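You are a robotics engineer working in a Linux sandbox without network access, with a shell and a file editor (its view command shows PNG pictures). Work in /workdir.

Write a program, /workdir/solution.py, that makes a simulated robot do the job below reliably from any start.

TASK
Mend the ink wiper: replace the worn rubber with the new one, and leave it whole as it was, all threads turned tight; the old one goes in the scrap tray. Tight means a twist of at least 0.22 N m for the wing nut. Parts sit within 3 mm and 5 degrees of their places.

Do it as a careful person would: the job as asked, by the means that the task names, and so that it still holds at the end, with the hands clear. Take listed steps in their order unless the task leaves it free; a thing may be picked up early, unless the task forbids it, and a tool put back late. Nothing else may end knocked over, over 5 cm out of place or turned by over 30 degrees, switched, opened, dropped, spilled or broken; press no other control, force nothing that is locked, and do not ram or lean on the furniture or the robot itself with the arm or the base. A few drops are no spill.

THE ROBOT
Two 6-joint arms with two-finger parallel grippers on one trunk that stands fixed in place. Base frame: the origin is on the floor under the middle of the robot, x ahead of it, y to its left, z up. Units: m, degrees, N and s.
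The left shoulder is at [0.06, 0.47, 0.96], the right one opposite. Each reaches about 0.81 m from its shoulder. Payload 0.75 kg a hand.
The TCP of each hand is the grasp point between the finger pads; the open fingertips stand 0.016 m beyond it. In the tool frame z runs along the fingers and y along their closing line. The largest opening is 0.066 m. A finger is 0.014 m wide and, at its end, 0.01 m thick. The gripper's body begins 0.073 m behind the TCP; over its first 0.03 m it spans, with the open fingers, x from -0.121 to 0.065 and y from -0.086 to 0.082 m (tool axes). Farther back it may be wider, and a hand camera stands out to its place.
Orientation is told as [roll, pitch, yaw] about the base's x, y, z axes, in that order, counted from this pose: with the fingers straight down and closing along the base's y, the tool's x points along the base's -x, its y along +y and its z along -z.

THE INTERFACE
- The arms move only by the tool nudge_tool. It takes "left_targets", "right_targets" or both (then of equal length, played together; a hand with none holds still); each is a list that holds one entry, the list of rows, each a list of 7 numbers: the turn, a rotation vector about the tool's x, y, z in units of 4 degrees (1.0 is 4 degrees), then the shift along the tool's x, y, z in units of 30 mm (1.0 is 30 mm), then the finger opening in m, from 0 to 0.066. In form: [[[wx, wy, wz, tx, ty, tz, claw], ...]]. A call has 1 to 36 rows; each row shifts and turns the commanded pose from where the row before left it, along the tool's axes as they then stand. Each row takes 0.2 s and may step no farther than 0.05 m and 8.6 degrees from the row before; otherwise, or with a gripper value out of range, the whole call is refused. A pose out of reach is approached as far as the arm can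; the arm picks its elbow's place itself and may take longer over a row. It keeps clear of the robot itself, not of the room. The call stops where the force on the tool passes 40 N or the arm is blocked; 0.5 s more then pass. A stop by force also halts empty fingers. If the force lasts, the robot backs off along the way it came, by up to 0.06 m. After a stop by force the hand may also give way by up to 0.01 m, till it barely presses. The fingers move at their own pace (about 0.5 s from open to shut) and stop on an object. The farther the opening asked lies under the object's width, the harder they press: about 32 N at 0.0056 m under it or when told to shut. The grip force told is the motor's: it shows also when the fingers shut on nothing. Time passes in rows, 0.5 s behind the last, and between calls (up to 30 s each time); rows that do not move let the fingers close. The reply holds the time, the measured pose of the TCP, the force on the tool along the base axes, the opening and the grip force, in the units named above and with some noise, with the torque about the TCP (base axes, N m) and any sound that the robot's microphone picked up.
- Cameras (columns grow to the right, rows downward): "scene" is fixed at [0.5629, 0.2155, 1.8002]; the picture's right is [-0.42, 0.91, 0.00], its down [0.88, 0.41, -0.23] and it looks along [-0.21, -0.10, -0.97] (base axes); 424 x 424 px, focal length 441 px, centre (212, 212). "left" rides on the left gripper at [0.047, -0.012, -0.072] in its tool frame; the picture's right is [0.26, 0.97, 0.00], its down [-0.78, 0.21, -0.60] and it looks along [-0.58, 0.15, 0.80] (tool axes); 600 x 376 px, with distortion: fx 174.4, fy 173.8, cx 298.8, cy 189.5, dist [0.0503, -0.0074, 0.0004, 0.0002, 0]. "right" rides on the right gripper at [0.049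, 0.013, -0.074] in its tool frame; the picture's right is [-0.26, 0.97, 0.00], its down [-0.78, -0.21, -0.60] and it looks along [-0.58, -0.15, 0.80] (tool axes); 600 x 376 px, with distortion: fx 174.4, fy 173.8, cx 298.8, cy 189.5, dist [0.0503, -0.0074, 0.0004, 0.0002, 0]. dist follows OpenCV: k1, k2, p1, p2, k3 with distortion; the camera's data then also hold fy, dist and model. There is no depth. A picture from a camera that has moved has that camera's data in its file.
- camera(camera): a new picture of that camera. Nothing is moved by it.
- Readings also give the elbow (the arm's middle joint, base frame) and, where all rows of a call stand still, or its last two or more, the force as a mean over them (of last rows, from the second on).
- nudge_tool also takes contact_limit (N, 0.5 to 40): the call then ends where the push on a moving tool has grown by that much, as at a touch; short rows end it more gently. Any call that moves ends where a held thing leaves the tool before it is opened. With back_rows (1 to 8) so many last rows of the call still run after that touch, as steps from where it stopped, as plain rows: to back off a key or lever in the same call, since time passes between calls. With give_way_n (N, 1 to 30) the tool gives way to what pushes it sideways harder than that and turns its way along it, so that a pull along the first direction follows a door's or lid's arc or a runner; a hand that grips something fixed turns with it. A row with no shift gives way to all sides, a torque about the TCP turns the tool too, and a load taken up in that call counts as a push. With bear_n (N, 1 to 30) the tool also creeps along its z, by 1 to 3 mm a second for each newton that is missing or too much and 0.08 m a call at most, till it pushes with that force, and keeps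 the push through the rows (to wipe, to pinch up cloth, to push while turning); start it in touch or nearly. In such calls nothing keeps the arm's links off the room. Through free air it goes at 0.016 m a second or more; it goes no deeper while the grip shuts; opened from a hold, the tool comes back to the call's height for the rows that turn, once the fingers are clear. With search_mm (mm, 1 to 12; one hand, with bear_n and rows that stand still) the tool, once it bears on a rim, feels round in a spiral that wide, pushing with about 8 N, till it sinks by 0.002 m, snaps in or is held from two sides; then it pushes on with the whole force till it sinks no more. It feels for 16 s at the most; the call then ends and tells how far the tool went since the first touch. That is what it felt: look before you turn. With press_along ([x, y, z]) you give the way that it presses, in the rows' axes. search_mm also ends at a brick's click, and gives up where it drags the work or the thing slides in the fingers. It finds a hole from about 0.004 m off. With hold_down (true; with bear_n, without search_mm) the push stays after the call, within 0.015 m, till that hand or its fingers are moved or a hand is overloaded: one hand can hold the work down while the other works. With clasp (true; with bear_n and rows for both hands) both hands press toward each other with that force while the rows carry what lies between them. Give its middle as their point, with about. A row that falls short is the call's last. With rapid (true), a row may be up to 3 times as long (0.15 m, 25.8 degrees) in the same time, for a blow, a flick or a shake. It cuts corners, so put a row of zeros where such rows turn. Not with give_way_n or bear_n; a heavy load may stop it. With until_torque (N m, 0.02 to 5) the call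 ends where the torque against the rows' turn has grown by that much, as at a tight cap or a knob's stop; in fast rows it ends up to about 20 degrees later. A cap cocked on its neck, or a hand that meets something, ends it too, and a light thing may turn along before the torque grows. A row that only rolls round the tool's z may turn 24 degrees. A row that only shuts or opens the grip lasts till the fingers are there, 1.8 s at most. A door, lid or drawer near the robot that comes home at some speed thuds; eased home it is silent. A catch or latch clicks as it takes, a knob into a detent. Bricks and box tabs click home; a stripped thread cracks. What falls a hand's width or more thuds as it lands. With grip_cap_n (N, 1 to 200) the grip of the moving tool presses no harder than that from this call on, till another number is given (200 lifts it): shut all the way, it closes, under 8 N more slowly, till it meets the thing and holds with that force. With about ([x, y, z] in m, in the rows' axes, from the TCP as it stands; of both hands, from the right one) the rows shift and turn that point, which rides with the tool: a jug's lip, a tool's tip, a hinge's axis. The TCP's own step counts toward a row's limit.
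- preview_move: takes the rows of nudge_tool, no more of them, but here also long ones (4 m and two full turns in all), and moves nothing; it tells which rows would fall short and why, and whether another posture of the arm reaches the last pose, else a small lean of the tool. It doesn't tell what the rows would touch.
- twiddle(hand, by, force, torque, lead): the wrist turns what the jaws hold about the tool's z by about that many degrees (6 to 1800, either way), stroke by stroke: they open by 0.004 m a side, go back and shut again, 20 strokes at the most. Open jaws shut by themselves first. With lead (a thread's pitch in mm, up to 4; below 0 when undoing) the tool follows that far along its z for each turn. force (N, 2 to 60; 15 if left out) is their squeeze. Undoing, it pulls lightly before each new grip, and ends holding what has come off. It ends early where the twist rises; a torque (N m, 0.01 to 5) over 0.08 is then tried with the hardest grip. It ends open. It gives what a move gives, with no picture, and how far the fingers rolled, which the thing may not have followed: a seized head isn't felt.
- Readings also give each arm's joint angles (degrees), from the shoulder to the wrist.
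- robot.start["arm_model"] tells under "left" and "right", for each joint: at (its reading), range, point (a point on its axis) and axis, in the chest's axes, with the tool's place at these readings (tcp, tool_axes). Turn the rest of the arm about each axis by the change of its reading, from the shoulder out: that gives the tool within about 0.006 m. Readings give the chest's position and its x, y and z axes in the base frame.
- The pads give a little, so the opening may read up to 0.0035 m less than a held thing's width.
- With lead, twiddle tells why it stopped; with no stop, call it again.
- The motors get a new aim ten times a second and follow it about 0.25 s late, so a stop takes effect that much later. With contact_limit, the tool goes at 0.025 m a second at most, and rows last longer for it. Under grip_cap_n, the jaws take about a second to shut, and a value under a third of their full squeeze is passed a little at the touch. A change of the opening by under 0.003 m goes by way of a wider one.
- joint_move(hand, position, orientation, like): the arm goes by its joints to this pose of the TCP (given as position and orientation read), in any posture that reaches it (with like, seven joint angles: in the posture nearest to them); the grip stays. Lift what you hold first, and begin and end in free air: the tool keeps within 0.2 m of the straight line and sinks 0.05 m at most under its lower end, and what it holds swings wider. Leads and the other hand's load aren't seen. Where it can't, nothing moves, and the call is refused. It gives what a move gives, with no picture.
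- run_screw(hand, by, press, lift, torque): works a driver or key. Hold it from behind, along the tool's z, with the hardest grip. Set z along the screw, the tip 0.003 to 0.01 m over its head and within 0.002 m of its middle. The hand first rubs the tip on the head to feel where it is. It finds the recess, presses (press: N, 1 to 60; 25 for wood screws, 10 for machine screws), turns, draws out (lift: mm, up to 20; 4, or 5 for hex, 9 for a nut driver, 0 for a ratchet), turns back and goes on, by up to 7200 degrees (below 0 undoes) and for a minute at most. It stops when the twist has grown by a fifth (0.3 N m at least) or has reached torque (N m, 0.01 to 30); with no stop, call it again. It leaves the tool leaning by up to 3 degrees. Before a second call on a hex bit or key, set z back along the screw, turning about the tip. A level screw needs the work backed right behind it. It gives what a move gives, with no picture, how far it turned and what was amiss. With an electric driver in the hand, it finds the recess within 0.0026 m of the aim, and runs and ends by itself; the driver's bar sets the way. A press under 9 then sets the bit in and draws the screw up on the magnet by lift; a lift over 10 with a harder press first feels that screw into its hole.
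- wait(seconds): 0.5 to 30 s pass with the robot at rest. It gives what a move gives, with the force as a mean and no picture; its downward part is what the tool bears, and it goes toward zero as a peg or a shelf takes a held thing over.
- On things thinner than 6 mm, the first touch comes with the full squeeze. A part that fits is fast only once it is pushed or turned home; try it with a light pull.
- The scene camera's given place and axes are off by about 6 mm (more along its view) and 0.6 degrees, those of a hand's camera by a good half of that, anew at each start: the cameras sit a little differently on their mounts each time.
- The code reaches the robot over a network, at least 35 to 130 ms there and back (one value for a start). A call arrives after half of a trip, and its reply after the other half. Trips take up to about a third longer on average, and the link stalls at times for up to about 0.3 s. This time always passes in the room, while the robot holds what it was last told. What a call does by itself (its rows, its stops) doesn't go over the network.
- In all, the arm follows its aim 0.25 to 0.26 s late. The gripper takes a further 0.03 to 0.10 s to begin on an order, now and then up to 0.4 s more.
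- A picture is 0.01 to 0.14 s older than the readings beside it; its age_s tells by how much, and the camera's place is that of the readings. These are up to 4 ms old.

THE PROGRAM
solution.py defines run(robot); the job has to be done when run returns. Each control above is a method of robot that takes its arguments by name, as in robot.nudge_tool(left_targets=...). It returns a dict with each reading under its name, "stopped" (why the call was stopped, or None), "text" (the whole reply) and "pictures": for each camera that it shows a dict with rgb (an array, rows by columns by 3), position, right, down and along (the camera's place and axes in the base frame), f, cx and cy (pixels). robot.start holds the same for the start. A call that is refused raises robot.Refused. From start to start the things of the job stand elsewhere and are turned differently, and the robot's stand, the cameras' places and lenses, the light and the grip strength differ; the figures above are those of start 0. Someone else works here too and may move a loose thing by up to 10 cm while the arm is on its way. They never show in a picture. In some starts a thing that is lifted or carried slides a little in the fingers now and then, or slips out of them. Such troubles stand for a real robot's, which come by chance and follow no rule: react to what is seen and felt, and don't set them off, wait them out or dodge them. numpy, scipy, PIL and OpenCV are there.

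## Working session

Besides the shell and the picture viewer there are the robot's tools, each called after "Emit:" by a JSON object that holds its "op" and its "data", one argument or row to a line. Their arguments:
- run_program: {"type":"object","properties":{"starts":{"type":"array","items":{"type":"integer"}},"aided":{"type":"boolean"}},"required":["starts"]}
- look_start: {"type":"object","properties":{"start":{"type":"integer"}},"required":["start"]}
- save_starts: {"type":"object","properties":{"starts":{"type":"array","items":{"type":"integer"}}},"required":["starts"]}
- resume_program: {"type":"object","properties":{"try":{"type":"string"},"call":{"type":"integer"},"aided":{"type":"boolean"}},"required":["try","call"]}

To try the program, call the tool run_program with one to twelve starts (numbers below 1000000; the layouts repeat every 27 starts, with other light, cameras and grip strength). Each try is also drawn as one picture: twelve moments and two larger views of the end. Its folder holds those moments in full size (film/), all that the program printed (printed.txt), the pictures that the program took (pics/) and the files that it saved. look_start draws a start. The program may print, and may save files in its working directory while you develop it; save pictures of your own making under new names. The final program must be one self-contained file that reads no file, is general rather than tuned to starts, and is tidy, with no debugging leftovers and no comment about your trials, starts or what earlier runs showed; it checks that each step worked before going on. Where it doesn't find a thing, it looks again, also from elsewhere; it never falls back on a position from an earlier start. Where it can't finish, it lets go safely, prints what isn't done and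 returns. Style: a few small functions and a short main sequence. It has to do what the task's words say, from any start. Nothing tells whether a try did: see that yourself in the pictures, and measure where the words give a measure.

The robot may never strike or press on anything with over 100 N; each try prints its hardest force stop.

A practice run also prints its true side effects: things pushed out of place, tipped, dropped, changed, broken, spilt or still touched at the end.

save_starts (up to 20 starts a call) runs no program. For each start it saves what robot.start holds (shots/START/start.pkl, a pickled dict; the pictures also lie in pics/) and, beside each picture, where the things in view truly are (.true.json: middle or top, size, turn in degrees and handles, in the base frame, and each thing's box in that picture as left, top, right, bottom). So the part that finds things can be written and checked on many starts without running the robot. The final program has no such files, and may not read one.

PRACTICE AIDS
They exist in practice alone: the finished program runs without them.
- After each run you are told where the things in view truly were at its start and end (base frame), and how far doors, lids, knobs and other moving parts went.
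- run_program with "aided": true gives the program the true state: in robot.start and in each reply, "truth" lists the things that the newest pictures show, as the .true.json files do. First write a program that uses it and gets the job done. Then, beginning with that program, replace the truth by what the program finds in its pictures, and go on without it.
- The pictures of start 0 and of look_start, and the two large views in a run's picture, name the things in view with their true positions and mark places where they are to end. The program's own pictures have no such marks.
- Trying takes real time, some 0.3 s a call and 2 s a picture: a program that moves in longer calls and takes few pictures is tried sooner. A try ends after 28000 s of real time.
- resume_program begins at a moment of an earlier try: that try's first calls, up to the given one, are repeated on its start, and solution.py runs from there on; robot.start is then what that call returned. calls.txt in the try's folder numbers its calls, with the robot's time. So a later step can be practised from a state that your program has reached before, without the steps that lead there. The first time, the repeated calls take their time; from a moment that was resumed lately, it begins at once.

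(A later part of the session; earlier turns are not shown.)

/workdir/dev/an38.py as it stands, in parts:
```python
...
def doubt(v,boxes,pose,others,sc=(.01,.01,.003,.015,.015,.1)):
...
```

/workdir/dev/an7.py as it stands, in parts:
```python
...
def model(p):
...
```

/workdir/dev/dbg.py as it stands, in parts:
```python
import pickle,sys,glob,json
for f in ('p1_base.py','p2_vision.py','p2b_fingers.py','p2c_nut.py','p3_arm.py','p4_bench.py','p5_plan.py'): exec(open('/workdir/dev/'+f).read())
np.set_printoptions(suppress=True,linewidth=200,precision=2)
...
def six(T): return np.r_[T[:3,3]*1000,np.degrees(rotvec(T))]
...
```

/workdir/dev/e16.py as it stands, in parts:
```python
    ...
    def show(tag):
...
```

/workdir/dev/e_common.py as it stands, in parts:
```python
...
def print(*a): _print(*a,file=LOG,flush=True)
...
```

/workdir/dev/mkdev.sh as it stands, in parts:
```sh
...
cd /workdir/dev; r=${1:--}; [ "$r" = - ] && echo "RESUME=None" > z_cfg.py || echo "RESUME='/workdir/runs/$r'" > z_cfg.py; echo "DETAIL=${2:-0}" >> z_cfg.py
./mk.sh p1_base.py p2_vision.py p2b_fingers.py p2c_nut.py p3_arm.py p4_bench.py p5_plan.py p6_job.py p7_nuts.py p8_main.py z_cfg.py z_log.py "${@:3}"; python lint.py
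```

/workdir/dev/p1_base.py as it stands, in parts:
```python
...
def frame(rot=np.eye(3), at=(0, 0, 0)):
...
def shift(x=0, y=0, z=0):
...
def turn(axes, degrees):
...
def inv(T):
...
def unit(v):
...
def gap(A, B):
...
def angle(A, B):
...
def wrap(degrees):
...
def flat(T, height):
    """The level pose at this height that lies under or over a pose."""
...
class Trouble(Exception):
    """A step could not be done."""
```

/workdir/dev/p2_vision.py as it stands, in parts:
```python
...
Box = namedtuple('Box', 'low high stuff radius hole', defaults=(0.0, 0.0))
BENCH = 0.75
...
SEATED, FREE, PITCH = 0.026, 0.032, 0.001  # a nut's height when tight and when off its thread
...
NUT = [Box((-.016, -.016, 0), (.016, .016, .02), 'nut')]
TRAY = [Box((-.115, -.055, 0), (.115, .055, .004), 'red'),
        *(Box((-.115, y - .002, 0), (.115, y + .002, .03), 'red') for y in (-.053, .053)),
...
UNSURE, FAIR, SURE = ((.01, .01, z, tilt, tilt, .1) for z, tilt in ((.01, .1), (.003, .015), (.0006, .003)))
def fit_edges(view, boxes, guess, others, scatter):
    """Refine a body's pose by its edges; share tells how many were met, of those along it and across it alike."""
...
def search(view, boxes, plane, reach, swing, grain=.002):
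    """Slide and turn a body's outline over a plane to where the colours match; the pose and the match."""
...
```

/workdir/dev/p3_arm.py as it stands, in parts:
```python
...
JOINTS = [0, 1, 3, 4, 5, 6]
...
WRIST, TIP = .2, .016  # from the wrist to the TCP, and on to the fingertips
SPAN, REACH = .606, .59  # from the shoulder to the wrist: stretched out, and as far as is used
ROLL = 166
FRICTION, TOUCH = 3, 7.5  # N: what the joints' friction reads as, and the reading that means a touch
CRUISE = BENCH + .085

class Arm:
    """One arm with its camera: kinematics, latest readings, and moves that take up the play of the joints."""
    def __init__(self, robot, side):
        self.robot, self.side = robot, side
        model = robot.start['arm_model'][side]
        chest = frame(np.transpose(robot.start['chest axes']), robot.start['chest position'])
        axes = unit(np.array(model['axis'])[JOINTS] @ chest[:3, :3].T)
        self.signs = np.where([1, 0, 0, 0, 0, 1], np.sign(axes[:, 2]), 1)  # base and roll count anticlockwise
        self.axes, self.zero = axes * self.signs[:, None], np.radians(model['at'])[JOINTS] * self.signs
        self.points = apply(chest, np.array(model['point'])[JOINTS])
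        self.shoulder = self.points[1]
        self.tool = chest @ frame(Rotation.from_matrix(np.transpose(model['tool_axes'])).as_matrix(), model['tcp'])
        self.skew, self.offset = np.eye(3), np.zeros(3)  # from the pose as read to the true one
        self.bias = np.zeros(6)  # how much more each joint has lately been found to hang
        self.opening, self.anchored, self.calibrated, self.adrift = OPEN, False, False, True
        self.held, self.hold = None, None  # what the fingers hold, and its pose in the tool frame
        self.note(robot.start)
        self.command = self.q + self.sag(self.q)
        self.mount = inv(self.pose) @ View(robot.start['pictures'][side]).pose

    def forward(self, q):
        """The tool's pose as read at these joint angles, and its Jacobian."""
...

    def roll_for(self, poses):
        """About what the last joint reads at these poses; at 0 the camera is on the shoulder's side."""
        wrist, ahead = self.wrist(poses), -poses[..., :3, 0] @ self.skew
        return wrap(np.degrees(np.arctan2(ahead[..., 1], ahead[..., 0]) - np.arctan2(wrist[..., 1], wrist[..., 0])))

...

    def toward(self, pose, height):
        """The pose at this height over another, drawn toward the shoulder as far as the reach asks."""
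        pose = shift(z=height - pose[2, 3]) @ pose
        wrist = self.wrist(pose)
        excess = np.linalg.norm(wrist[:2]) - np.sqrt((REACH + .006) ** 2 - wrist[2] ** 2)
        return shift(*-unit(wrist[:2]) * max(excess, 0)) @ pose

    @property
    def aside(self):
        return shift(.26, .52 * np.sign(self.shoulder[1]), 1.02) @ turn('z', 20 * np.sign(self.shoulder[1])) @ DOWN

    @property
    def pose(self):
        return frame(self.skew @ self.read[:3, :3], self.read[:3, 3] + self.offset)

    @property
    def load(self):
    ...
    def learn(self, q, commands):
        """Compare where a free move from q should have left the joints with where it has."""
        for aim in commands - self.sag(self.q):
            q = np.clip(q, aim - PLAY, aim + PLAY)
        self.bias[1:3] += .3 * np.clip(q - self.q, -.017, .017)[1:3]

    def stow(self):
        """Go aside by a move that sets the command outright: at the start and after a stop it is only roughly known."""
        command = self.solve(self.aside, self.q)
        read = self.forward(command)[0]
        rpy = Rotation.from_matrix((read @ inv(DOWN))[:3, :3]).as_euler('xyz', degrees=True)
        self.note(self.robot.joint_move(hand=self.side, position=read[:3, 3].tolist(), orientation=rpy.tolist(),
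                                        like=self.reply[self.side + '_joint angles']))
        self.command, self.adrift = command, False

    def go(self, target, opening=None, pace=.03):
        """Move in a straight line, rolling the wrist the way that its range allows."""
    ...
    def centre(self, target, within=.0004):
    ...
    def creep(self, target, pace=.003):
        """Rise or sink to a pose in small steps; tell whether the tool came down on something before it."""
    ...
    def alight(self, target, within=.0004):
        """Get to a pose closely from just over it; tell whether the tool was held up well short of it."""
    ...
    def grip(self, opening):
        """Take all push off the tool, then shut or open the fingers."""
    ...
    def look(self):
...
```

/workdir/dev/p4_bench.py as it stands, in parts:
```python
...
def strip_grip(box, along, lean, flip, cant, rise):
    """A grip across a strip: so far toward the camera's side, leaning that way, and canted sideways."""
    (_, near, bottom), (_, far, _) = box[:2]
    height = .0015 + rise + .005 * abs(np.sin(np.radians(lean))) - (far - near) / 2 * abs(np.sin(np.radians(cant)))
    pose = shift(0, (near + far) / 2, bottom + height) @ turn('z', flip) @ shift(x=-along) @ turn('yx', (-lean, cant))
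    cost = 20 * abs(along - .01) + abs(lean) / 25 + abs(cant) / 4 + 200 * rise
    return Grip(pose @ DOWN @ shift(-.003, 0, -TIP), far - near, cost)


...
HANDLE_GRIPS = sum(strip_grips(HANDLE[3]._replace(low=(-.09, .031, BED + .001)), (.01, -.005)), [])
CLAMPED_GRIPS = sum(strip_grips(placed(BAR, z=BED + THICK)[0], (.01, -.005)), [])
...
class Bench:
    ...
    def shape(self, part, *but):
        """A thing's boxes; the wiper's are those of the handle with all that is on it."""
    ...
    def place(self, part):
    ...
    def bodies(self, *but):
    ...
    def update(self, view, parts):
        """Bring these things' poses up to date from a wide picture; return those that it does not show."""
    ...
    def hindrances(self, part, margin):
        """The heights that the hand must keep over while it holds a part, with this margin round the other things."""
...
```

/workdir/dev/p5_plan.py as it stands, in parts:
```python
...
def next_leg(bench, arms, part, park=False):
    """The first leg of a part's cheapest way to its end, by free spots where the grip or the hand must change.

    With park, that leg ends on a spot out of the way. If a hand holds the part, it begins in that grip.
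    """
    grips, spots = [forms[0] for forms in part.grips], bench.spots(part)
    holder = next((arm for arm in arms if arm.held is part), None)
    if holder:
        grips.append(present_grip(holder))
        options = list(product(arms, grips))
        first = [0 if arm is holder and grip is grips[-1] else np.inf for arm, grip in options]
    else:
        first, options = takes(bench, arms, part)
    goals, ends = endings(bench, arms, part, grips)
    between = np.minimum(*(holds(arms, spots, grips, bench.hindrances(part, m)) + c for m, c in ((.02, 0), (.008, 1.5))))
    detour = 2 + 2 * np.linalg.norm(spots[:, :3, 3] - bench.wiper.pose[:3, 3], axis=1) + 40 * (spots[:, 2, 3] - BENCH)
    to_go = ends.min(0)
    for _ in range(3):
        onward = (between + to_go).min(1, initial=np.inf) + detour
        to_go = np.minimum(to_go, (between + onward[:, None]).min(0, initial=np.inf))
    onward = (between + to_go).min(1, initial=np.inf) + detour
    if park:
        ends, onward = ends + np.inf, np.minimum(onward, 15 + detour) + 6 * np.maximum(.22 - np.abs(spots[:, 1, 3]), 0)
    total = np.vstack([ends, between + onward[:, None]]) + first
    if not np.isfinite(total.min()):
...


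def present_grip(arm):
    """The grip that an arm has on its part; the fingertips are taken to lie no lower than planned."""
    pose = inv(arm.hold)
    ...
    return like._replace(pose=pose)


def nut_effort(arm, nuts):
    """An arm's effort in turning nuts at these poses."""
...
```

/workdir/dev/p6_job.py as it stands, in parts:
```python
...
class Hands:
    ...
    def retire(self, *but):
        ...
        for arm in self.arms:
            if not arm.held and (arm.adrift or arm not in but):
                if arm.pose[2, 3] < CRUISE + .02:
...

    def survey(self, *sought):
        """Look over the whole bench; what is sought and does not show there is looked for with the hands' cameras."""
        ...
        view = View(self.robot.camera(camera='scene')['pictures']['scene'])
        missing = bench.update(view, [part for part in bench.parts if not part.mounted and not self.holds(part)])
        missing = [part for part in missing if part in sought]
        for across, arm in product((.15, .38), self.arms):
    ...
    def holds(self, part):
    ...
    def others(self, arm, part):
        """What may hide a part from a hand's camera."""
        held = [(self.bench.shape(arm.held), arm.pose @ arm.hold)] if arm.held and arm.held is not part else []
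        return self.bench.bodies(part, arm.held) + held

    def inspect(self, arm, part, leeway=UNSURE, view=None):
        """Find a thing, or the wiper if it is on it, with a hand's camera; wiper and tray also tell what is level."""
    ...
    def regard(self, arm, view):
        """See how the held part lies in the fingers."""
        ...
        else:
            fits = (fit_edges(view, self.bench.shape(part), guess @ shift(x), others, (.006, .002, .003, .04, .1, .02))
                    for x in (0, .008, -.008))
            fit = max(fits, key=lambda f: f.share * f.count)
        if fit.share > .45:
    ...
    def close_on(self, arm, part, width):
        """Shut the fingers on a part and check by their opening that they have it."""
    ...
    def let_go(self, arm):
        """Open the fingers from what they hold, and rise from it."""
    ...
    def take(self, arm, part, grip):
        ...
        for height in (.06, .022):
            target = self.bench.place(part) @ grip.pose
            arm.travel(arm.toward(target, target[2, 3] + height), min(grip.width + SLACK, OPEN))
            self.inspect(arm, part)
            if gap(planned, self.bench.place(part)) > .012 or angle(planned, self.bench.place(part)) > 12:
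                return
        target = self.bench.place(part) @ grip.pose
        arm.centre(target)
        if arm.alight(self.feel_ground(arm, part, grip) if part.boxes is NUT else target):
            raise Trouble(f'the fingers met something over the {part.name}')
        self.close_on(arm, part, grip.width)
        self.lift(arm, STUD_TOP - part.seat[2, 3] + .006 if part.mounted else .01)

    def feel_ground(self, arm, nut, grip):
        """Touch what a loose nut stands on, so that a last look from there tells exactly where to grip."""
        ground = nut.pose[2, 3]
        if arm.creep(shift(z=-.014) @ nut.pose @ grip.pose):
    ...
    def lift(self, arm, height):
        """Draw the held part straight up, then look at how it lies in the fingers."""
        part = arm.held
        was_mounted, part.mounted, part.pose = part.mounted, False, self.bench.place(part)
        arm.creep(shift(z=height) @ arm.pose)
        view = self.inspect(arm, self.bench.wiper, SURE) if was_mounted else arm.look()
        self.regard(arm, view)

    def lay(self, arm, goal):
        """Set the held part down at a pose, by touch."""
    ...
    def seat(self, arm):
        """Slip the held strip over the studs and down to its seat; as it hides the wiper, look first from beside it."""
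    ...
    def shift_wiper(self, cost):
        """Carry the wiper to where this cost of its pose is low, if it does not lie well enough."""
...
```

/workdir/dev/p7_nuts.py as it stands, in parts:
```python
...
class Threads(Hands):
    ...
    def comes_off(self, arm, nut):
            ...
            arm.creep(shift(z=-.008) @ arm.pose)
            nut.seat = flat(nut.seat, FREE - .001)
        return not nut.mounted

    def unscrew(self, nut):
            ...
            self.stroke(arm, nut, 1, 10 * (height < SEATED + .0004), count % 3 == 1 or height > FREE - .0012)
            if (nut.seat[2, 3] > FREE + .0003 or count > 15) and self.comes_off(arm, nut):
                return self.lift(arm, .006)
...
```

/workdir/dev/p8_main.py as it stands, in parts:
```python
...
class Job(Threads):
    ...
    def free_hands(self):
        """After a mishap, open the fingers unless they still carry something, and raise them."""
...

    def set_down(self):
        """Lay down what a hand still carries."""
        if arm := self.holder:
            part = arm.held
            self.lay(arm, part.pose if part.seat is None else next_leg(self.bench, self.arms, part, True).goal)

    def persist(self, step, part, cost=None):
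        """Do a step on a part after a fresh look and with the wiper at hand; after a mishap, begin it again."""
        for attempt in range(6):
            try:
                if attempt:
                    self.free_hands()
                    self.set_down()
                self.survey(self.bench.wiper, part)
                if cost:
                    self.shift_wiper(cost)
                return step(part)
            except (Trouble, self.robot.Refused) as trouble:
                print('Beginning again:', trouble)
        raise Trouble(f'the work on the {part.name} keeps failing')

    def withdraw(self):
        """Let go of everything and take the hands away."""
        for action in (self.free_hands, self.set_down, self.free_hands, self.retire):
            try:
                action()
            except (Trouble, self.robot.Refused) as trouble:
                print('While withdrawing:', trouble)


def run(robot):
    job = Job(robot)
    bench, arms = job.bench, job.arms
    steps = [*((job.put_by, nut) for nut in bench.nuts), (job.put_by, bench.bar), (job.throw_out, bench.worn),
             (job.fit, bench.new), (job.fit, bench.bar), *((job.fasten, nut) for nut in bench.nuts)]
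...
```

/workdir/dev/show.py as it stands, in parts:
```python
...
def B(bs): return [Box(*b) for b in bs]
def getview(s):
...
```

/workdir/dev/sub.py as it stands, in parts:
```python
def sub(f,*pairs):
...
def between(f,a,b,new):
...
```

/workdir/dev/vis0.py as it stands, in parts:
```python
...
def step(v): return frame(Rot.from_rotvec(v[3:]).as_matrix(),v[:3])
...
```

```bash
cd /workdir/dev; python - <<'E'
from sub import *
sub('p3_arm.py',
("ROLL = 166\n","ROLL = 166\nBODY, TRUNK = .09, .255  # from the TCP back to the hand's body, and how far forward that must stay\n"),
("""        axes = unit(np.array(model['axis'])[JOINTS] @ chest[:3, :3].T)
""","""        self.tool = chest @ frame(Rotation.from_matrix(np.transpose(model['tool_axes'])).as_matrix(), model['tcp'])
        axes = unit(np.array(model['axis'])[JOINTS] @ chest[:3, :3].T)
"""),
("""        self.shoulder = self.points[1]
        self.tool = chest @ frame(Rotation.from_matrix(np.transpose(model['tool_axes'])).as_matrix(), model['tcp'])
""","""        self.axes[5], self.points[5] = -self.tool[:3, 2], self.tool[:3, 3]  # so that its rows are pure rolls
        self.shoulder = self.points[1]
"""),
("""        self.held, self.hold = None, None  # what the fingers hold, and its pose in the tool frame
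""","""        self.held, self.hold = None, None  # what the fingers hold, and its pose in the tool frame
        self.snags = []  # poses at which the present step has gone wrong
"""),
("self.bias[1:3] += .3 * np.clip(q - self.q, -.017, .017)[1:3]","self.bias[1:3] = np.clip(self.bias + .3 * np.clip(q - self.q, -.017, .017), -.02, .02)[1:3]"),
("""        \"\"\"Go aside by a move that sets the command outright: at the start and after a stop it is only roughly known.\"\"\"
""","""        \"\"\"Go aside, and there set the command outright: at the start and after a stop it is only roughly known.\"\"\"
        if self.pose[2, 3] < CRUISE + .02:
            self.go(self.toward(self.pose, CRUISE + .04), pace=.02)
        self.go(self.aside, pace=.04)
"""),
("self.command, self.adrift = command, False","self.command, self.adrift, self.bias = command, False, np.zeros(6)"))
between('p3_arm.py',"    def roll_for(","    @property\n    def aside",'''    def forearm(self, poses):
        """The forearm's direction in the tool's axes, and the distance from the shoulder to the wrist."""
        wrist = self.wrist(poses)
        length = np.linalg.norm(wrist, axis=-1, keepdims=True)
        dip = np.arccos(np.minimum(length / SPAN, 1)) - np.arcsin(wrist[..., 2:] / length)
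        way = np.concatenate([unit(wrist[..., :2]) * np.cos(dip), -np.sin(dip)], -1) @ self.skew.T
        return (way[..., None] * poses[..., :3, :3]).sum(-2), length[..., 0]

    def roll_for(self, poses):
        """About what the last joint reads at these poses; at 0 the camera is on the shoulder's side."""
        way = self.forearm(poses)[0]
        return np.degrees(np.arctan2(-way[..., 1], -way[..., 0]))

    def rolled(self, pose, roll):
        return pose @ turn('z', self.roll_for(pose) - roll)

    def room(self, poses):
        """How far the hand stays from the robot's trunk."""
        return poses[..., 0, 3] - self.offset[0] - BODY * poses[..., :3, 2] @ self.skew[:, 0] - TRUNK

    def effort(self, poses):
        """0 at poses where the arm works with ease, more near its limits, and infinite where it should not go."""
        (way, length), roll, room = self.forearm(shift(z=.03) @ poses), np.abs(self.roll_for(poses)), self.room(poses)
        effort = np.maximum(length - .56, 0) * 40 + np.maximum(roll - 130, 0) / 60 + np.maximum(.03 - room, 0) * 40
        for snag in self.snags:
            distance = np.linalg.norm(poses[..., :2, 3] - snag[:2, 3], axis=-1)
            effort = effort + .3 * (distance < .05) + ((distance < .012) & (poses[..., :3, 0] @ snag[:3, 0] > .97))
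        return np.where((length < REACH) & (way[..., 2] < .94) & (roll < ROLL) & (room > 0), effort, np.inf)

    def toward(self, pose, height):
        """The pose at this height over another, drawn in or out as far as the arm's reach asks."""
        pose = shift(max(-self.room(pose), 0), 0, height - pose[2, 3]) @ pose
        wrist = self.wrist(pose)
        excess = np.linalg.norm(wrist[:2]) - np.sqrt((REACH + .006) ** 2 - wrist[2] ** 2)
        return shift(*-unit(wrist[:2]) * max(excess, 0)) @ pose

''')
between('p6_job.py',"            if not arm.held and (arm.adrift or arm not in but):","    def survey(",'''            if not arm.held and (arm.adrift or (arm not in but and gap(arm.pose, arm.aside) > .05)):
                arm.stow()

''')
sub('p6_job.py',
("""        missing = bench.update(view, [part for part in bench.parts if not part.mounted and not self.holds(part)])
""","""        loose = [part for part in bench.parts if not part.mounted and not self.holds(part)]
        missing = bench.update(view, [part for part in loose if part.boxes is not NUT or part in sought])
"""),
("held = [(self.bench.shape(arm.held), arm.pose @ arm.hold)] if arm.held and arm.held is not part else []\n        return self.bench.bodies(part, arm.held) + held",
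 """others = self.bench.bodies(part, arm.held)
        if arm.held and arm.held is not part:
            others.append((HELD_NUT if arm.held.boxes is NUT else self.bench.shape(arm.held), arm.pose @ arm.hold))
        return others"""),
("""            fits = (fit_edges(view, self.bench.shape(part), guess @ shift(x), others, (.006, .002, .003, .04, .1, .02))
                    for x in (0, .008, -.008))
""","""            square = arm.pose @ inv(plain_grip(arm).pose)
            fits = (fit_edges(view, self.bench.shape(part), pose, others, (.006, .002, .003, .04, .1, .02))
                    for pose in (guess, square, guess @ shift(.008), guess @ shift(-.008)))
"""),
("""        target = self.bench.place(part) @ grip.pose
        arm.centre(target)
        if arm.alight(self.feel_ground(arm, part, grip) if part.boxes is NUT else target):
            raise Trouble(f'the fingers met something over the {part.name}')
        self.close_on(arm, part, grip.width)
        self.lift(""","""        target = self.bench.place(part) @ grip.pose
        arm.centre(target)
        if part.boxes is NUT:
            target = self.feel_ground(arm, part, grip)
        for side in (0, .004, -.004):
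            if side:
                arm.creep(shift(z=.004) @ arm.pose)
                arm.centre(target @ shift(y=side))
            if not arm.alight(target @ shift(y=side)):
                break
        else:
            raise Trouble(f'the fingers met something over the {part.name}')
        self.close_on(arm, part, grip.width)
        arm.hold = shift(y=side) @ arm.hold
        self.lift("""),
("""        was_mounted, part.mounted, part.pose = part.mounted, False, self.bench.place(part)
        arm.creep(shift(z=height) @ arm.pose)
        view = self.inspect(arm, self.bench.wiper, SURE) if was_mounted else arm.look()
        self.regard(arm, view)
""","""        part.mounted, part.pose = False, self.bench.place(part)
        arm.creep(shift(z=height) @ arm.pose)
        self.regard(arm, arm.look())
"""))
sub('p2_vision.py',("TRAY = [","HELD_NUT = [Box((-.008, -.008, 0), (.008, .008, .01), 'nut'), Box((-.017, -.003, .004), (.017, .003, .021), 'nut')]\nTRAY = ["))
sub('p4_bench.py',("height = .0015 + rise","height = .0008 + rise"))
sub('p5_plan.py',
("between = np.minimum(*(holds(arms, spots, grips, bench.hindrances(part, m)) + c for m, c in ((.02, 0), (.008, 1.5))))",
 "between = np.min([holds(arms, spots, grips, bench.hindrances(part, margin)) + cost\n                      for margin, cost in ((.035, 0), (.02, .7), (.008, 2))], 0)"))
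between('p5_plan.py',"def present_grip(","def nut_effort(",'''def plain_grip(arm):
    """The uncanted grip that is most like the one that an arm has on its part."""
    pose = inv(arm.hold)
    grips = [forms[0] for forms in arm.held.grips] or HANDLE_GRIPS + CLAMPED_GRIPS
    return min(grips, key=lambda grip: gap(grip.pose, pose) + angle(grip.pose, pose) / 900)


def present_grip(arm):
    """The grip that an arm has on its part; the fingertips are taken to lie no lower than planned."""
    pose, like = inv(arm.hold), plain_grip(arm)
    pose[2, 3] = max(pose[2, 3], like.pose[2, 3])
    return like._replace(pose=pose)


''')
sub('p7_nuts.py',("if (nut.seat[2, 3] > FREE + .0003 or count > 15) and","if (nut.seat[2, 3] > FREE - .0003 or count > 15) and"),
("""            nut.seat = flat(nut.seat, FREE - .001)
""",""))
between('p8_main.py',"    def set_down(","    def withdraw(",'''    def set_down(self):
        """Lay down what a hand still carries."""
        if arm := self.holder:
            part = arm.held
            self.lay(arm, part.pose if part.seat is None else next_leg(self.bench, self.arms, part, True).goal)

    def lower(self):
        """As a last resort, let what a hand still carries down where it is."""
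        if arm := self.holder:
            arm.creep(shift(z=BENCH + TIP - arm.pose[2, 3]) @ arm.pose)
            self.let_go(arm)

    def persist(self, step, part, cost=None):
        """Do a step on a part after a fresh look and with the wiper at hand; after a mishap, begin it again."""
        for attempt in range(10):
            try:
                if attempt:
                    self.free_hands()
                    if attempt % 2 == 0 or not self.holds(part):
                        self.set_down()
                self.survey(self.bench.wiper, part)
                if cost and not self.holder:
                    self.shift_wiper(cost)
                step(part)
                for arm in self.arms:
                    arm.snags.clear()
                return
            except (Trouble, self.robot.Refused) as trouble:
                print('Beginning again:', trouble)
                for arm in self.arms:
                    arm.snags.append(arm.pose)
        raise Trouble(f'the work on the {part.name} keeps failing')

''')
sub('p8_main.py',("(self.free_hands, self.set_down, self.free_hands, self.retire)","(self.free_hands, self.set_down, self.lower, self.free_hands, self.retire)"))
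E
./mkdev.sh - 0; cat > an45.py <<'E'
exec(open('/workdir/dev/dbg.py').read())
D=pickle.load(open('/workdir/runs/025_start12/prev.pkl','rb'))
class R: pass
r=R(); r.start=pickle.load(open('/workdir/runs/023_start12/state5.pkl','rb'))['start']; arm=Arm(r,'right')
P=np.array([d[0] for d in D]); Q=np.degrees([d[1] for d in D]); ok=np.array(['every row' in t for _,_,t in D])
e=wrap(arm.roll_for(P)-Q[:,5]); f=np.isfinite(arm.effort(P)); print('roll err',np.percentile(np.abs(e[f]),[50,90,99,100]),'allowed&bad',(f&~ok).sum(),'forbidden&ok',(~f&ok).sum(),arm.effort(P)[f&~ok])
print(arm.effort(P[0]),arm.roll_for(P[0]))
a,b=arm.forward(arm.q)[0],arm.forward(arm.q+[0,0,0,0,0,.3])[0]; print(six(inv(a)@b)*1e6)
E
python an45.py
cat > an46.py <<'E'
import sys; sys.argv=['x','023_start21']
exec(open('/workdir/dev/show.py').read())
for c in (735,737):
    s=[x for x in S if x['call']==c][0]; v=getview(s); _,_,boxes,guess,others,vp=s['fits'][0]; v.pose=vp; boxes=B(boxes); others=[(B(b),p) for b,p in others]
    others[-1]=(HELD_NUT,others[-1][1])
    for dx in (0,-.005,.005):
        f=fit_edges(v,boxes,guess@shift(dx),others,FAIR); print(c,six(inv(guess)@f.pose),f.share,f.count,f.doubt[:3]*1000)
    p,m=search(v,boxes,guess,.025,12); print('search',six(inv(guess)@p),m)
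E
python an46.py
```

```text
undefined set()
unused [] []
roll err [0.18 0.95 2.92 3.96] allowed&bad 4 forbidden&ok 69 [0.87 0.5  1.75 0.54]
0.0 127.65522041670178
[        0.           0.           0.          -0.           0.   -17188733.85]
735 [ 0.13  0.53 -0.13 -1.07 -0.51  0.63] 0.6459706583132764 181 [0.23 0.12 0.34]
735 [ 0.12  0.53 -0.13 -1.07 -0.51  0.63] 0.6459706583132764 181 [0.23 0.12 0.34]
735 [ 5.03  0.57 -0.1  -1.09 -0.52  0.62] 0.8770053475935828 164 [9.99 0.17 0.39]
search [1. 1. 0. 0. 0. 0.] 0.42408611796366896
737 [-6.38 -0.65  0.28 -0.23  0.01 -0.07] 0.7910009528107919 188 [0.23 0.1  0.26]
737 [-6.39 -0.65  0.28 -0.23  0.01 -0.07] 0.7910009528107919 188 [0.23 0.1  0.26]
737 [ 4.53 -0.63  0.3  -0.15 -0.1  -0.01] 0.6356033452807646 142 [0.64 0.11 0.3 ]
search [-1. -1.  0.  0.  0.  0.] 0.38977349181430815
```

```bash
cd /workdir/dev && wc -l p*.py && cat mk.sh mkdev.sh && cat p1_base.py p2_vision.py
```

```text
   79 p1_base.py
  265 p2_vision.py
   57 p2b_fingers.py
   67 p2c_nut.py
  280 p3_arm.py
  197 p4_bench.py
  139 p5_plan.py
  242 p6_job.py
  130 p7_nuts.py
  116 p8_main.py
 1572 total
#!/bin/bash
cd /workdir/dev; out=../solution.py; : > $out
for f in "$@"; do cat $f >> $out; printf '\n\n' >> $out; done
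python -m py_compile $out
#!/bin/bash
# usage: mkdev.sh [resume state file or -] [detail 0/1] [extra files]
cd /workdir/dev; r=${1:--}; [ "$r" = - ] && echo "RESUME=None" > z_cfg.py || echo "RESUME='/workdir/runs/$r'" > z_cfg.py; echo "DETAIL=${2:-0}" >> z_cfg.py
./mk.sh p1_base.py p2_vision.py p2b_fingers.py p2c_nut.py p3_arm.py p4_bench.py p5_plan.py p6_job.py p7_nuts.py p8_main.py z_cfg.py z_log.py "${@:3}"; python lint.py
"""Mend the ink wiper: nuts off, bar off, worn rubber to the tray, new rubber on, bar on, nuts tight."""
from collections import namedtuple
from itertools import product

import cv2
import numpy as np
from scipy.ndimage import map_coordinates
from scipy.spatial.transform import Rotation

# ---------------------------------------------------------------- frames


def frame(rot=np.eye(3), at=(0, 0, 0)):
    T = np.eye(4)
    T[:3, :3], T[:3, 3] = rot, at
    return T


def shift(x=0, y=0, z=0):
    return frame(at=(x, y, z))


def turn(axes, degrees):
    return frame(Rotation.from_euler(axes, degrees, degrees=True).as_matrix())


def twist(v):
    return frame(Rotation.from_rotvec(v[3:]).as_matrix(), v[:3])


def rotvec(T):
    return Rotation.from_matrix(T[:3, :3]).as_rotvec()


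def inv(T):
    return frame(T[:3, :3].T, -T[:3, :3].T @ T[:3, 3])


def apply(T, points):
    return np.asarray(points) @ T[:3, :3].T + T[:3, 3]


def unit(v):
    return v / np.maximum(np.linalg.norm(v, axis=-1, keepdims=True), 1e-12)


def heading(T):
    return np.degrees(np.arctan2(T[1, 0], T[0, 0]))


def gap(A, B):
    return np.linalg.norm(A[:3, 3] - B[:3, 3])


def angle(A, B):
    return np.degrees(np.linalg.norm(rotvec(inv(A) @ B)))


def wrap(degrees):
    return (degrees + 180) % 360 - 180


def flat(T, height):
    """The level pose at this height that lies under or over a pose."""
    return shift(*T[:2, 3], height) @ turn('z', heading(T))


def blend(A, B, part):
    return frame(A[:3, :3] @ Rotation.from_rotvec(part * rotvec(inv(A) @ B)).as_matrix(),
                 A[:3, 3] + part * (B[:3, 3] - A[:3, 3]))


DOWN = frame(np.diag([-1.0, 1.0, -1.0]))


class Trouble(Exception):
    """A step could not be done."""


# ---------------------------------------------------------------- the parts, as boxes
# Each has x along its length, y toward the handle's grip, and its origin underneath, between the studs.

Box = namedtuple('Box', 'low high stuff radius hole', defaults=(0.0, 0.0))
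BENCH = 0.75
STUD, STUD_TOP = 0.055, 0.033
BED, THICK = 0.010, 0.008
SEATED, FREE, PITCH = 0.026, 0.032, 0.001  # a nut's height when tight and when off its thread
HANDLE = [Box((-.09, -.0135, 0), (.09, .031, BED), 'wood'),
          Box((-.09, .014, BED), (-.02, .031, .018), 'wood'),
          Box((.02, .014, BED), (.09, .031, .018), 'wood'),
          Box((-.09, .031, 0), (.09, .061, .028), 'wood', radius=.005),
          *(Box((x - .003, -.003, BED), (x + .003, .003, STUD_TOP), 'stud') for x in (-STUD, STUD))]
WORN = [Box((-.09, -.0365, 0), (.09, .0135, THICK), 'worn')]
NEW = [Box((-.09, -.0365, 0), (.09, .0135, THICK), 'new', hole=.0035)]
BAR = [Box((-.09, -.013, 0), (.09, .013, THICK), 'steel', hole=.0035)]
NUT = [Box((-.016, -.016, 0), (.016, .016, .02), 'nut')]
HELD_NUT = [Box((-.008, -.008, 0), (.008, .008, .01), 'nut'), Box((-.017, -.003, .004), (.017, .003, .021), 'nut')]
TRAY = [Box((-.115, -.055, 0), (.115, .055, .004), 'red'),
        *(Box((-.115, y - .002, 0), (.115, y + .002, .03), 'red') for y in (-.053, .053)),
        *(Box((x - .002, -.055, 0), (x + .002, .055, .03), 'red') for x in (-.113, .113))]
BOARD = [Box((-.11, -.08, 0), (.11, .08, .008), 'bench'),
         *(Box((x - .0055, -.053, .008), (x + .0055, .053, .018), 'ridge') for x in (-.076, .076))]
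RING = np.array([(np.cos(a), np.sin(a), 0) for a in np.arange(16) * np.pi / 8])
UNDRAWN = ('stud', 'nut')  # their boxes only hide what is behind them
# Rough colour of the top and of the sides.
COLOURS = {'bench': [(115, 112, 108)] * 2, 'wood': [(220, 155, 100), (120, 80, 45)],
           'worn': [(245, 150, 55), (140, 70, 20)], 'new': [(80, 165, 105), (40, 95, 58)],
           'steel': [(235, 230, 228), (115, 100, 90)], 'red': [(200, 80, 75), (130, 40, 40)],
           'ridge': [(240, 200, 150), (140, 100, 60)], 'stud': [(np.nan,) * 3] * 2, 'nut': [(200, np.nan, 40)] * 2}


def placed(boxes, x=0, y=0, z=0):
    return [b._replace(low=np.add(b.low, (x, y, z)), high=np.add(b.high, (x, y, z))) for b in boxes]


# ---------------------------------------------------------------- pictures


class View:
    """A picture with its lens, and with the camera's place in the base frame."""

    def __init__(self, picture):
        self.rgb = picture['rgb'].astype(np.float32)
        self.focal = np.array([picture['f'], picture.get('fy', picture['f'])])
        self.centre = np.array([picture['cx'], picture['cy']])
        self.dist = np.array(picture.get('dist', np.zeros(5)), float)
        axes = np.array([picture['right'], picture['down'], picture['along']]).T
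        self.pose = frame(Rotation.from_matrix(axes).as_matrix(), picture['position'])
        self.clear = np.ones(self.rgb.shape[:2], np.float32)

    def pixels(self, points):
        """Where points of the base frame show."""
        p = apply(inv(self.pose), points)
        x, y = (p[..., i] / np.maximum(p[..., 2], 1e-3) for i in (0, 1))
        k1, k2, p1, p2, k3 = self.dist
        r = np.minimum(x * x + y * y, 6)
        g = 1 + r * (k1 + r * (k2 + r * k3))
        bent = [x * g + 2 * p1 * x * y + p2 * (r + 2 * x * x), y * g + p1 * (r + 2 * y * y) + 2 * p2 * x * y]
        return np.stack(bent, -1) * self.focal + self.centre

    def rays(self, pixels):
        lens = np.array([[self.focal[0], 0, self.centre[0]], [0, self.focal[1], self.centre[1]], [0, 0, 1]])
        flat = cv2.undistortPointsIter(np.asarray(pixels, float).reshape(-1, 1, 2), lens, self.dist,
                                       None, None, (cv2.TERM_CRITERIA_COUNT, 12, 0)).reshape(-1, 2)
        return unit(np.c_[flat, np.ones(len(flat))] @ self.pose[:3, :3].T)

    def on_plane(self, pixels, plane):
        """Where these pixels lie on the x-y plane of a frame, in that frame."""
        eye, rays = apply(inv(plane), self.pose[:3, 3]), self.rays(pixels) @ plane[:3, :3]
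        return eye - rays * (eye[2] / rays[:, 2:])

    def shows(self, pixels):
        return sample(self.clear, pixels) > .99


def sample(image, pixels):
    if image.ndim == 3:
        return np.stack([sample(image[..., c], pixels) for c in range(image.shape[2])], -1)
    return map_coordinates(image, [pixels[..., 1], pixels[..., 0]], order=1)


def cast(bodies, eye, rays):
    """The distance at which each ray meets a box of these (boxes, pose) pairs, and the colour there."""
    far = np.full(len(rays), np.inf)
    colour = np.tile(np.array(COLOURS['bench'][0], float), (len(rays), 1))
    for boxes, pose in bodies:
        start, ways = apply(inv(pose), eye), rays @ pose[:3, :3] + 1e-12
        for box in boxes:
            a = (np.add(box.low, .3 * box.radius) - start) / ways
            b = (np.subtract(box.high, .3 * box.radius) - start) / ways
            entry = np.minimum(a, b)
            near = entry.max(1)
            hit = (near > 0) & (near < np.maximum(a, b).min(1)) & (near < far)
            far[hit] = near[hit]
            colour[hit] = np.array(COLOURS[box.stuff], float)[(entry.argmax(1)[hit] != 2).astype(int)]
            x, y, _ = (start + ways * near[:, None]).T
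            colour[hit & (np.hypot(np.abs(x) - STUD, y) < box.hole)] = 40
    return far, colour


def box_edges(box, eye, spacing):
    """Points along the edges of a box that face the eye, each with its edge's direction."""
    corners = np.array([np.add(box.low, box.radius), np.subtract(box.high, box.radius)])
    faces = np.array([eye < corners[0], eye > corners[1]])
    for x in (-STUD, STUD) if box.hole else ():
        yield np.c_[RING * box.hole + (x, 0, box.high[2]), np.roll(RING, 4, 0)]
    for axis in range(3):
        i, j = (axis + 1) % 3, (axis + 2) % 3
        along = np.arange(corners[0, axis] + .002, corners[1, axis] - .0015, spacing / (1 if axis == 0 else 2))
        for a, b in ((0, 0), (0, 1), (1, 0), (1, 1)):
            seen = int(faces[a, i]) + int(faces[b, j])
            if seen == 0 or (seen == 2 and box.radius) or not len(along):
                continue
            points, way, out = np.zeros((len(along), 3)), np.eye(3)[axis], np.zeros(3)
            points[:, axis], points[:, i], points[:, j] = along, corners[a, i], corners[b, j]
            out[i], out[j] = 2 * a - 1, 2 * b - 1
            side = unit(np.cross(way, points[0] - eye))
            yield np.c_[points + box.radius * side * np.sign(side @ out), np.tile(way, (len(along), 1))]


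def across(view, points, ways):
    """The pixels of edge points, and the direction across each edge in the picture."""
    pixels = view.pixels(points)
    run = unit(view.pixels(points + 1e-4 * ways) - pixels)
    return pixels, np.c_[run[:, 1], -run[:, 0]]


def expected_edges(view, boxes, pose, others):
    """A body's visible edge points with their edges' directions, the change of colour across each, and its weight."""
    eye, bodies = view.pose[:3, 3], [(boxes, pose), *others]
    found = np.vstack([np.c_[e, np.full(len(e), box.radius)] for box in boxes if box.stuff not in UNDRAWN
                       for e in box_edges(box, apply(inv(pose), eye), .003)])
    points = apply(pose, found[:, :3])
    pixels, normals = across(view, points, found[:, 3:6] @ pose[:3, :3].T)
    distance = np.linalg.norm(points - eye, axis=1)
    free = cast(bodies, eye, unit(points - eye))[0] > distance - .002 - found[:, 6]
    free &= view.shows(pixels - 3 * normals) & view.shows(pixels + 3 * normals)
    slack = (.5 * found[:, 6] * view.focal[0] / distance)[free, None]  # a rounded edge lies off its box's
    found, pixels, normals = found[free], pixels[free], normals[free]
    if not len(found):
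        return found, normals, np.zeros((0, 3)), np.zeros(0)
    a, b, c, d = (cast(bodies, eye, view.rays(pixels + (k + np.sign(k) * slack) * normals))[1] for k in (-3, -1.2, 1.2, 3))
    keep = np.abs(c - b).sum(1) > 1
    alone = np.where(np.abs(a - b).sum(1) + np.abs(d - c).sum(1) < 1, 1, .4)
    return found[keep], normals[keep], (c - b)[keep], alone[keep]


def snap(view, pixels, normals, change, reach):
    """The offset from each pixel to the likeliest step of the expected kind, and whether there is one."""
    probe = change - .8 * change.mean(1, keepdims=True)
    probe /= (probe * change).sum(1, keepdims=True)
    steps = np.arange(-reach - 2, reach + 2.01, .5)
    profile = (sample(view.rgb, pixels[:, None] + normals[:, None] * steps[:, None]) * probe[:, None]).sum(2)
    rise, steps = profile[:, 4:] - profile[:, :-4], steps[2:-2]
    peak = (rise[:, 1:-1] >= rise[:, :-2]) & (rise[:, 1:-1] > rise[:, 2:])
    score = np.where(peak, rise[:, 1:-1] * np.exp(-.5 * (steps[1:-1] / reach) ** 2), 0)
    n, k = np.arange(len(pixels)), score.argmax(1) + 1
    a, b, c = rise[n, k - 1], rise[n, k], rise[n, k + 1]
    offset = steps[k] + .25 * (a - c) / np.minimum(a - 2 * b + c, -1e-9)
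    return offset, (score.max(1) > .12) & view.shows(pixels + normals * offset[:, None])


def settle(misses, scatter, weights, scale, x):
    """Robust least squares for a small twist x, kept near zero by its likely scatter."""
    for _ in range(4):
        miss = misses(x)
        slope = np.stack([(misses(x + d) - miss) / 1e-6 for d in 1e-6 * np.eye(len(x))], 1)
        w = weights / (1 + (miss / scale) ** 2) ** 2 / max(scale, 1) ** 2
        normal = slope.T @ (slope * w[:, None]) + np.diag(1 / np.square(scatter))
        x = x - np.linalg.solve(normal, slope.T @ (w * miss) + x / np.square(scatter))
    return x, misses(x), np.sqrt(np.diag(np.linalg.inv(normal)))


Fit = namedtuple('Fit', 'pose share count doubt')
# How far a body may be off its guess, along and about its axes; its height and tilt are known more or less well.
UNSURE, FAIR, SURE = ((.01, .01, z, tilt, tilt, .1) for z, tilt in ((.01, .1), (.003, .015), (.0006, .003)))


def fit_edges(view, boxes, guess, others, scatter):
    """Refine a body's pose by its edges; share tells how many were met, of those along it and across it alike."""
    x = np.zeros(6)
    for reach in (8, 8, 6, 4, 3, 2, 2):
        edges, normals, change, alone = expected_edges(view, boxes, guess @ twist(x), others)
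        points, lengthwise = edges[:, :3], edges[:, 3] == 1
        if len(points) < 12:
            return Fit(guess, 0, 0, np.ones(6))
        pixels = view.pixels(apply(guess @ twist(x), points))
        offset, met = snap(view, pixels, normals, change, reach)
        pixels += normals * offset[:, None]
        x, miss, doubt = settle(lambda v: ((view.pixels(apply(guess @ twist(v), points)) - pixels) * normals).sum(1),
                                scatter, met * alone, reach / 2.5, x)
    good = met & (np.abs(miss) < 1)
    shares = [np.average(good[kind], weights=alone[kind]) for kind in (lengthwise, ~lengthwise) if kind.sum() > 5]
    return Fit(guess @ twist(x), np.mean(shares), int(good.sum()), doubt)


def plan(view, plane, half, grain):
    """The picture as seen from straight above a plane (rows along its y), and where it is known."""
    x, y = np.meshgrid(*(np.arange(-h, h + grain / 2, grain) for h in np.broadcast_to(half, 2)))
    points = apply(plane, np.stack([x, y, 0 * x], -1))
    pixels = view.pixels(points)
    ahead = unit(points - view.pose[:3, 3]) @ view.pose[:3, 2] > .4
    return sample(view.rgb, pixels), view.shows(pixels) & ahead


def kinds(rgb, known, grain):
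    """Masks of the colours that matter, judged against the grey of the bench."""
    level = rgb.mean(-1)
    dull = known & (np.ptp(rgb, axis=-1) < .3 * level) & (level > 30) & (level < 200)
    grey = np.median(rgb[dull], 0) if dull.sum() > 30 else np.full(3, 110.)
    r, g, b = np.moveaxis(rgb * grey.mean() / grey, -1, 0)
    warm = (r - b > .2 * r + 8) & (g - b > .28 * (r - b)) & (r > .9 * g)
    ground = cv2.morphologyEx(r, cv2.MORPH_OPEN, np.ones((int(.011 / grain) * 2 + 1,) * 2))
    masks = {'ridge': (r > 1.2 * ground + 8) & (r > 1.05 * b) & (g > .72 * r) & (g < 1.05 * r),
             'wood': warm, 'worn': warm, 'new': g - np.maximum(r, .9 * b) > .14 * g + 4,
             'red': (r - b > .25 * r + 8) & ~warm & (r > 1.3 * g),
             'steel': (level > min(1.35 * grey.mean(), 225)) & (np.abs(r - b) < .2 * r + 8) & (g < 1.1 * r)}
    return {name: mask & known for name, mask in masks.items()}


def stencil(boxes, degrees, grain):
    """For each stuff, where a turned body shows it from above; 'rim' is a band around the body."""
    n = int(.125 / grain)
    x, y = np.meshgrid(*[np.arange(-n, n + 1) * grain] * 2)
    p = np.stack([x, y], -1) @ turn('z', degrees)[:2, :2]
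    tops, rim = {}, np.zeros(x.shape, bool)
    for box in sorted(boxes, key=lambda b: b.high[2]):
        outside = np.maximum(box.low[:2] - p, p - box.high[:2]).max(-1)
        tops = {stuff: mask & (outside > 0) for stuff, mask in tops.items()}
        tops[box.stuff] = tops.get(box.stuff, False) | (outside <= 0)
        rim |= outside < .01
    return tops, rim & ~np.any(list(tops.values()), 0)


def search(view, boxes, plane, reach, swing, grain=.002):
    """Slide and turn a body's outline over a plane to where the colours match; the pose and the match."""
    boxes = [b for b in boxes if b.stuff not in (*UNDRAWN, 'bench')]
    height = max(b.high[2] for b in boxes) - .002
    rgb, known = plan(view, plane @ shift(z=height), np.add(reach, int(.125 / grain) * grain), grain)
    masks, best = kinds(rgb, known, grain), (-1, None)
    coloured = np.any([masks[b.stuff] for b in boxes if b.stuff != 'steel'] or [masks['steel']], 0)
    for degrees in np.arange(-swing, swing + 1, 4.0):
        tops, rim = stencil(boxes, degrees, grain)
        layers = [(1. * masks[stuff] - (known & ~masks[stuff] & ~masks['new']), top) for stuff, top in tops.items()]
        layers.append((-1. * coloured, rim))
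        score = sum(cv2.matchTemplate(a.astype(np.float32), b.astype(np.float32), cv2.TM_CCORR) for a, b in layers)
        row, column = np.unravel_index(score.argmax(), score.shape)
        x, y = (np.array([column, row]) - (np.array(score.shape[::-1]) - 1) / 2) * grain
        match = score.max() / sum(top.sum() for top in tops.values())
        if match > best[0]:
            best = match, plane @ shift(x, y) @ turn('z', degrees)
    return best[1], best[0]


def right_way_round(view, pose):
    """Of the two ways that a rubber may lie in its outline, the one that has its holes on the dark spots."""
    level = cv2.GaussianBlur(view.rgb[..., 1], (0, 0), .7)
    patch = np.vstack([RING * r for r in (0, .002, .004, .006)])

    def darkness(way):
        around = [sample(level, view.pixels(apply(way, patch + (x, 0, THICK)))) + 1 for x in (-STUD, STUD)]
        return sum(1 - a.min() / np.median(a[-16:]) for a in around if a.min() > 1)

    return max(pose, pose @ shift(y=NEW[0].low[1] + NEW[0].high[1]) @ turn('z', 180), key=darkness)
```

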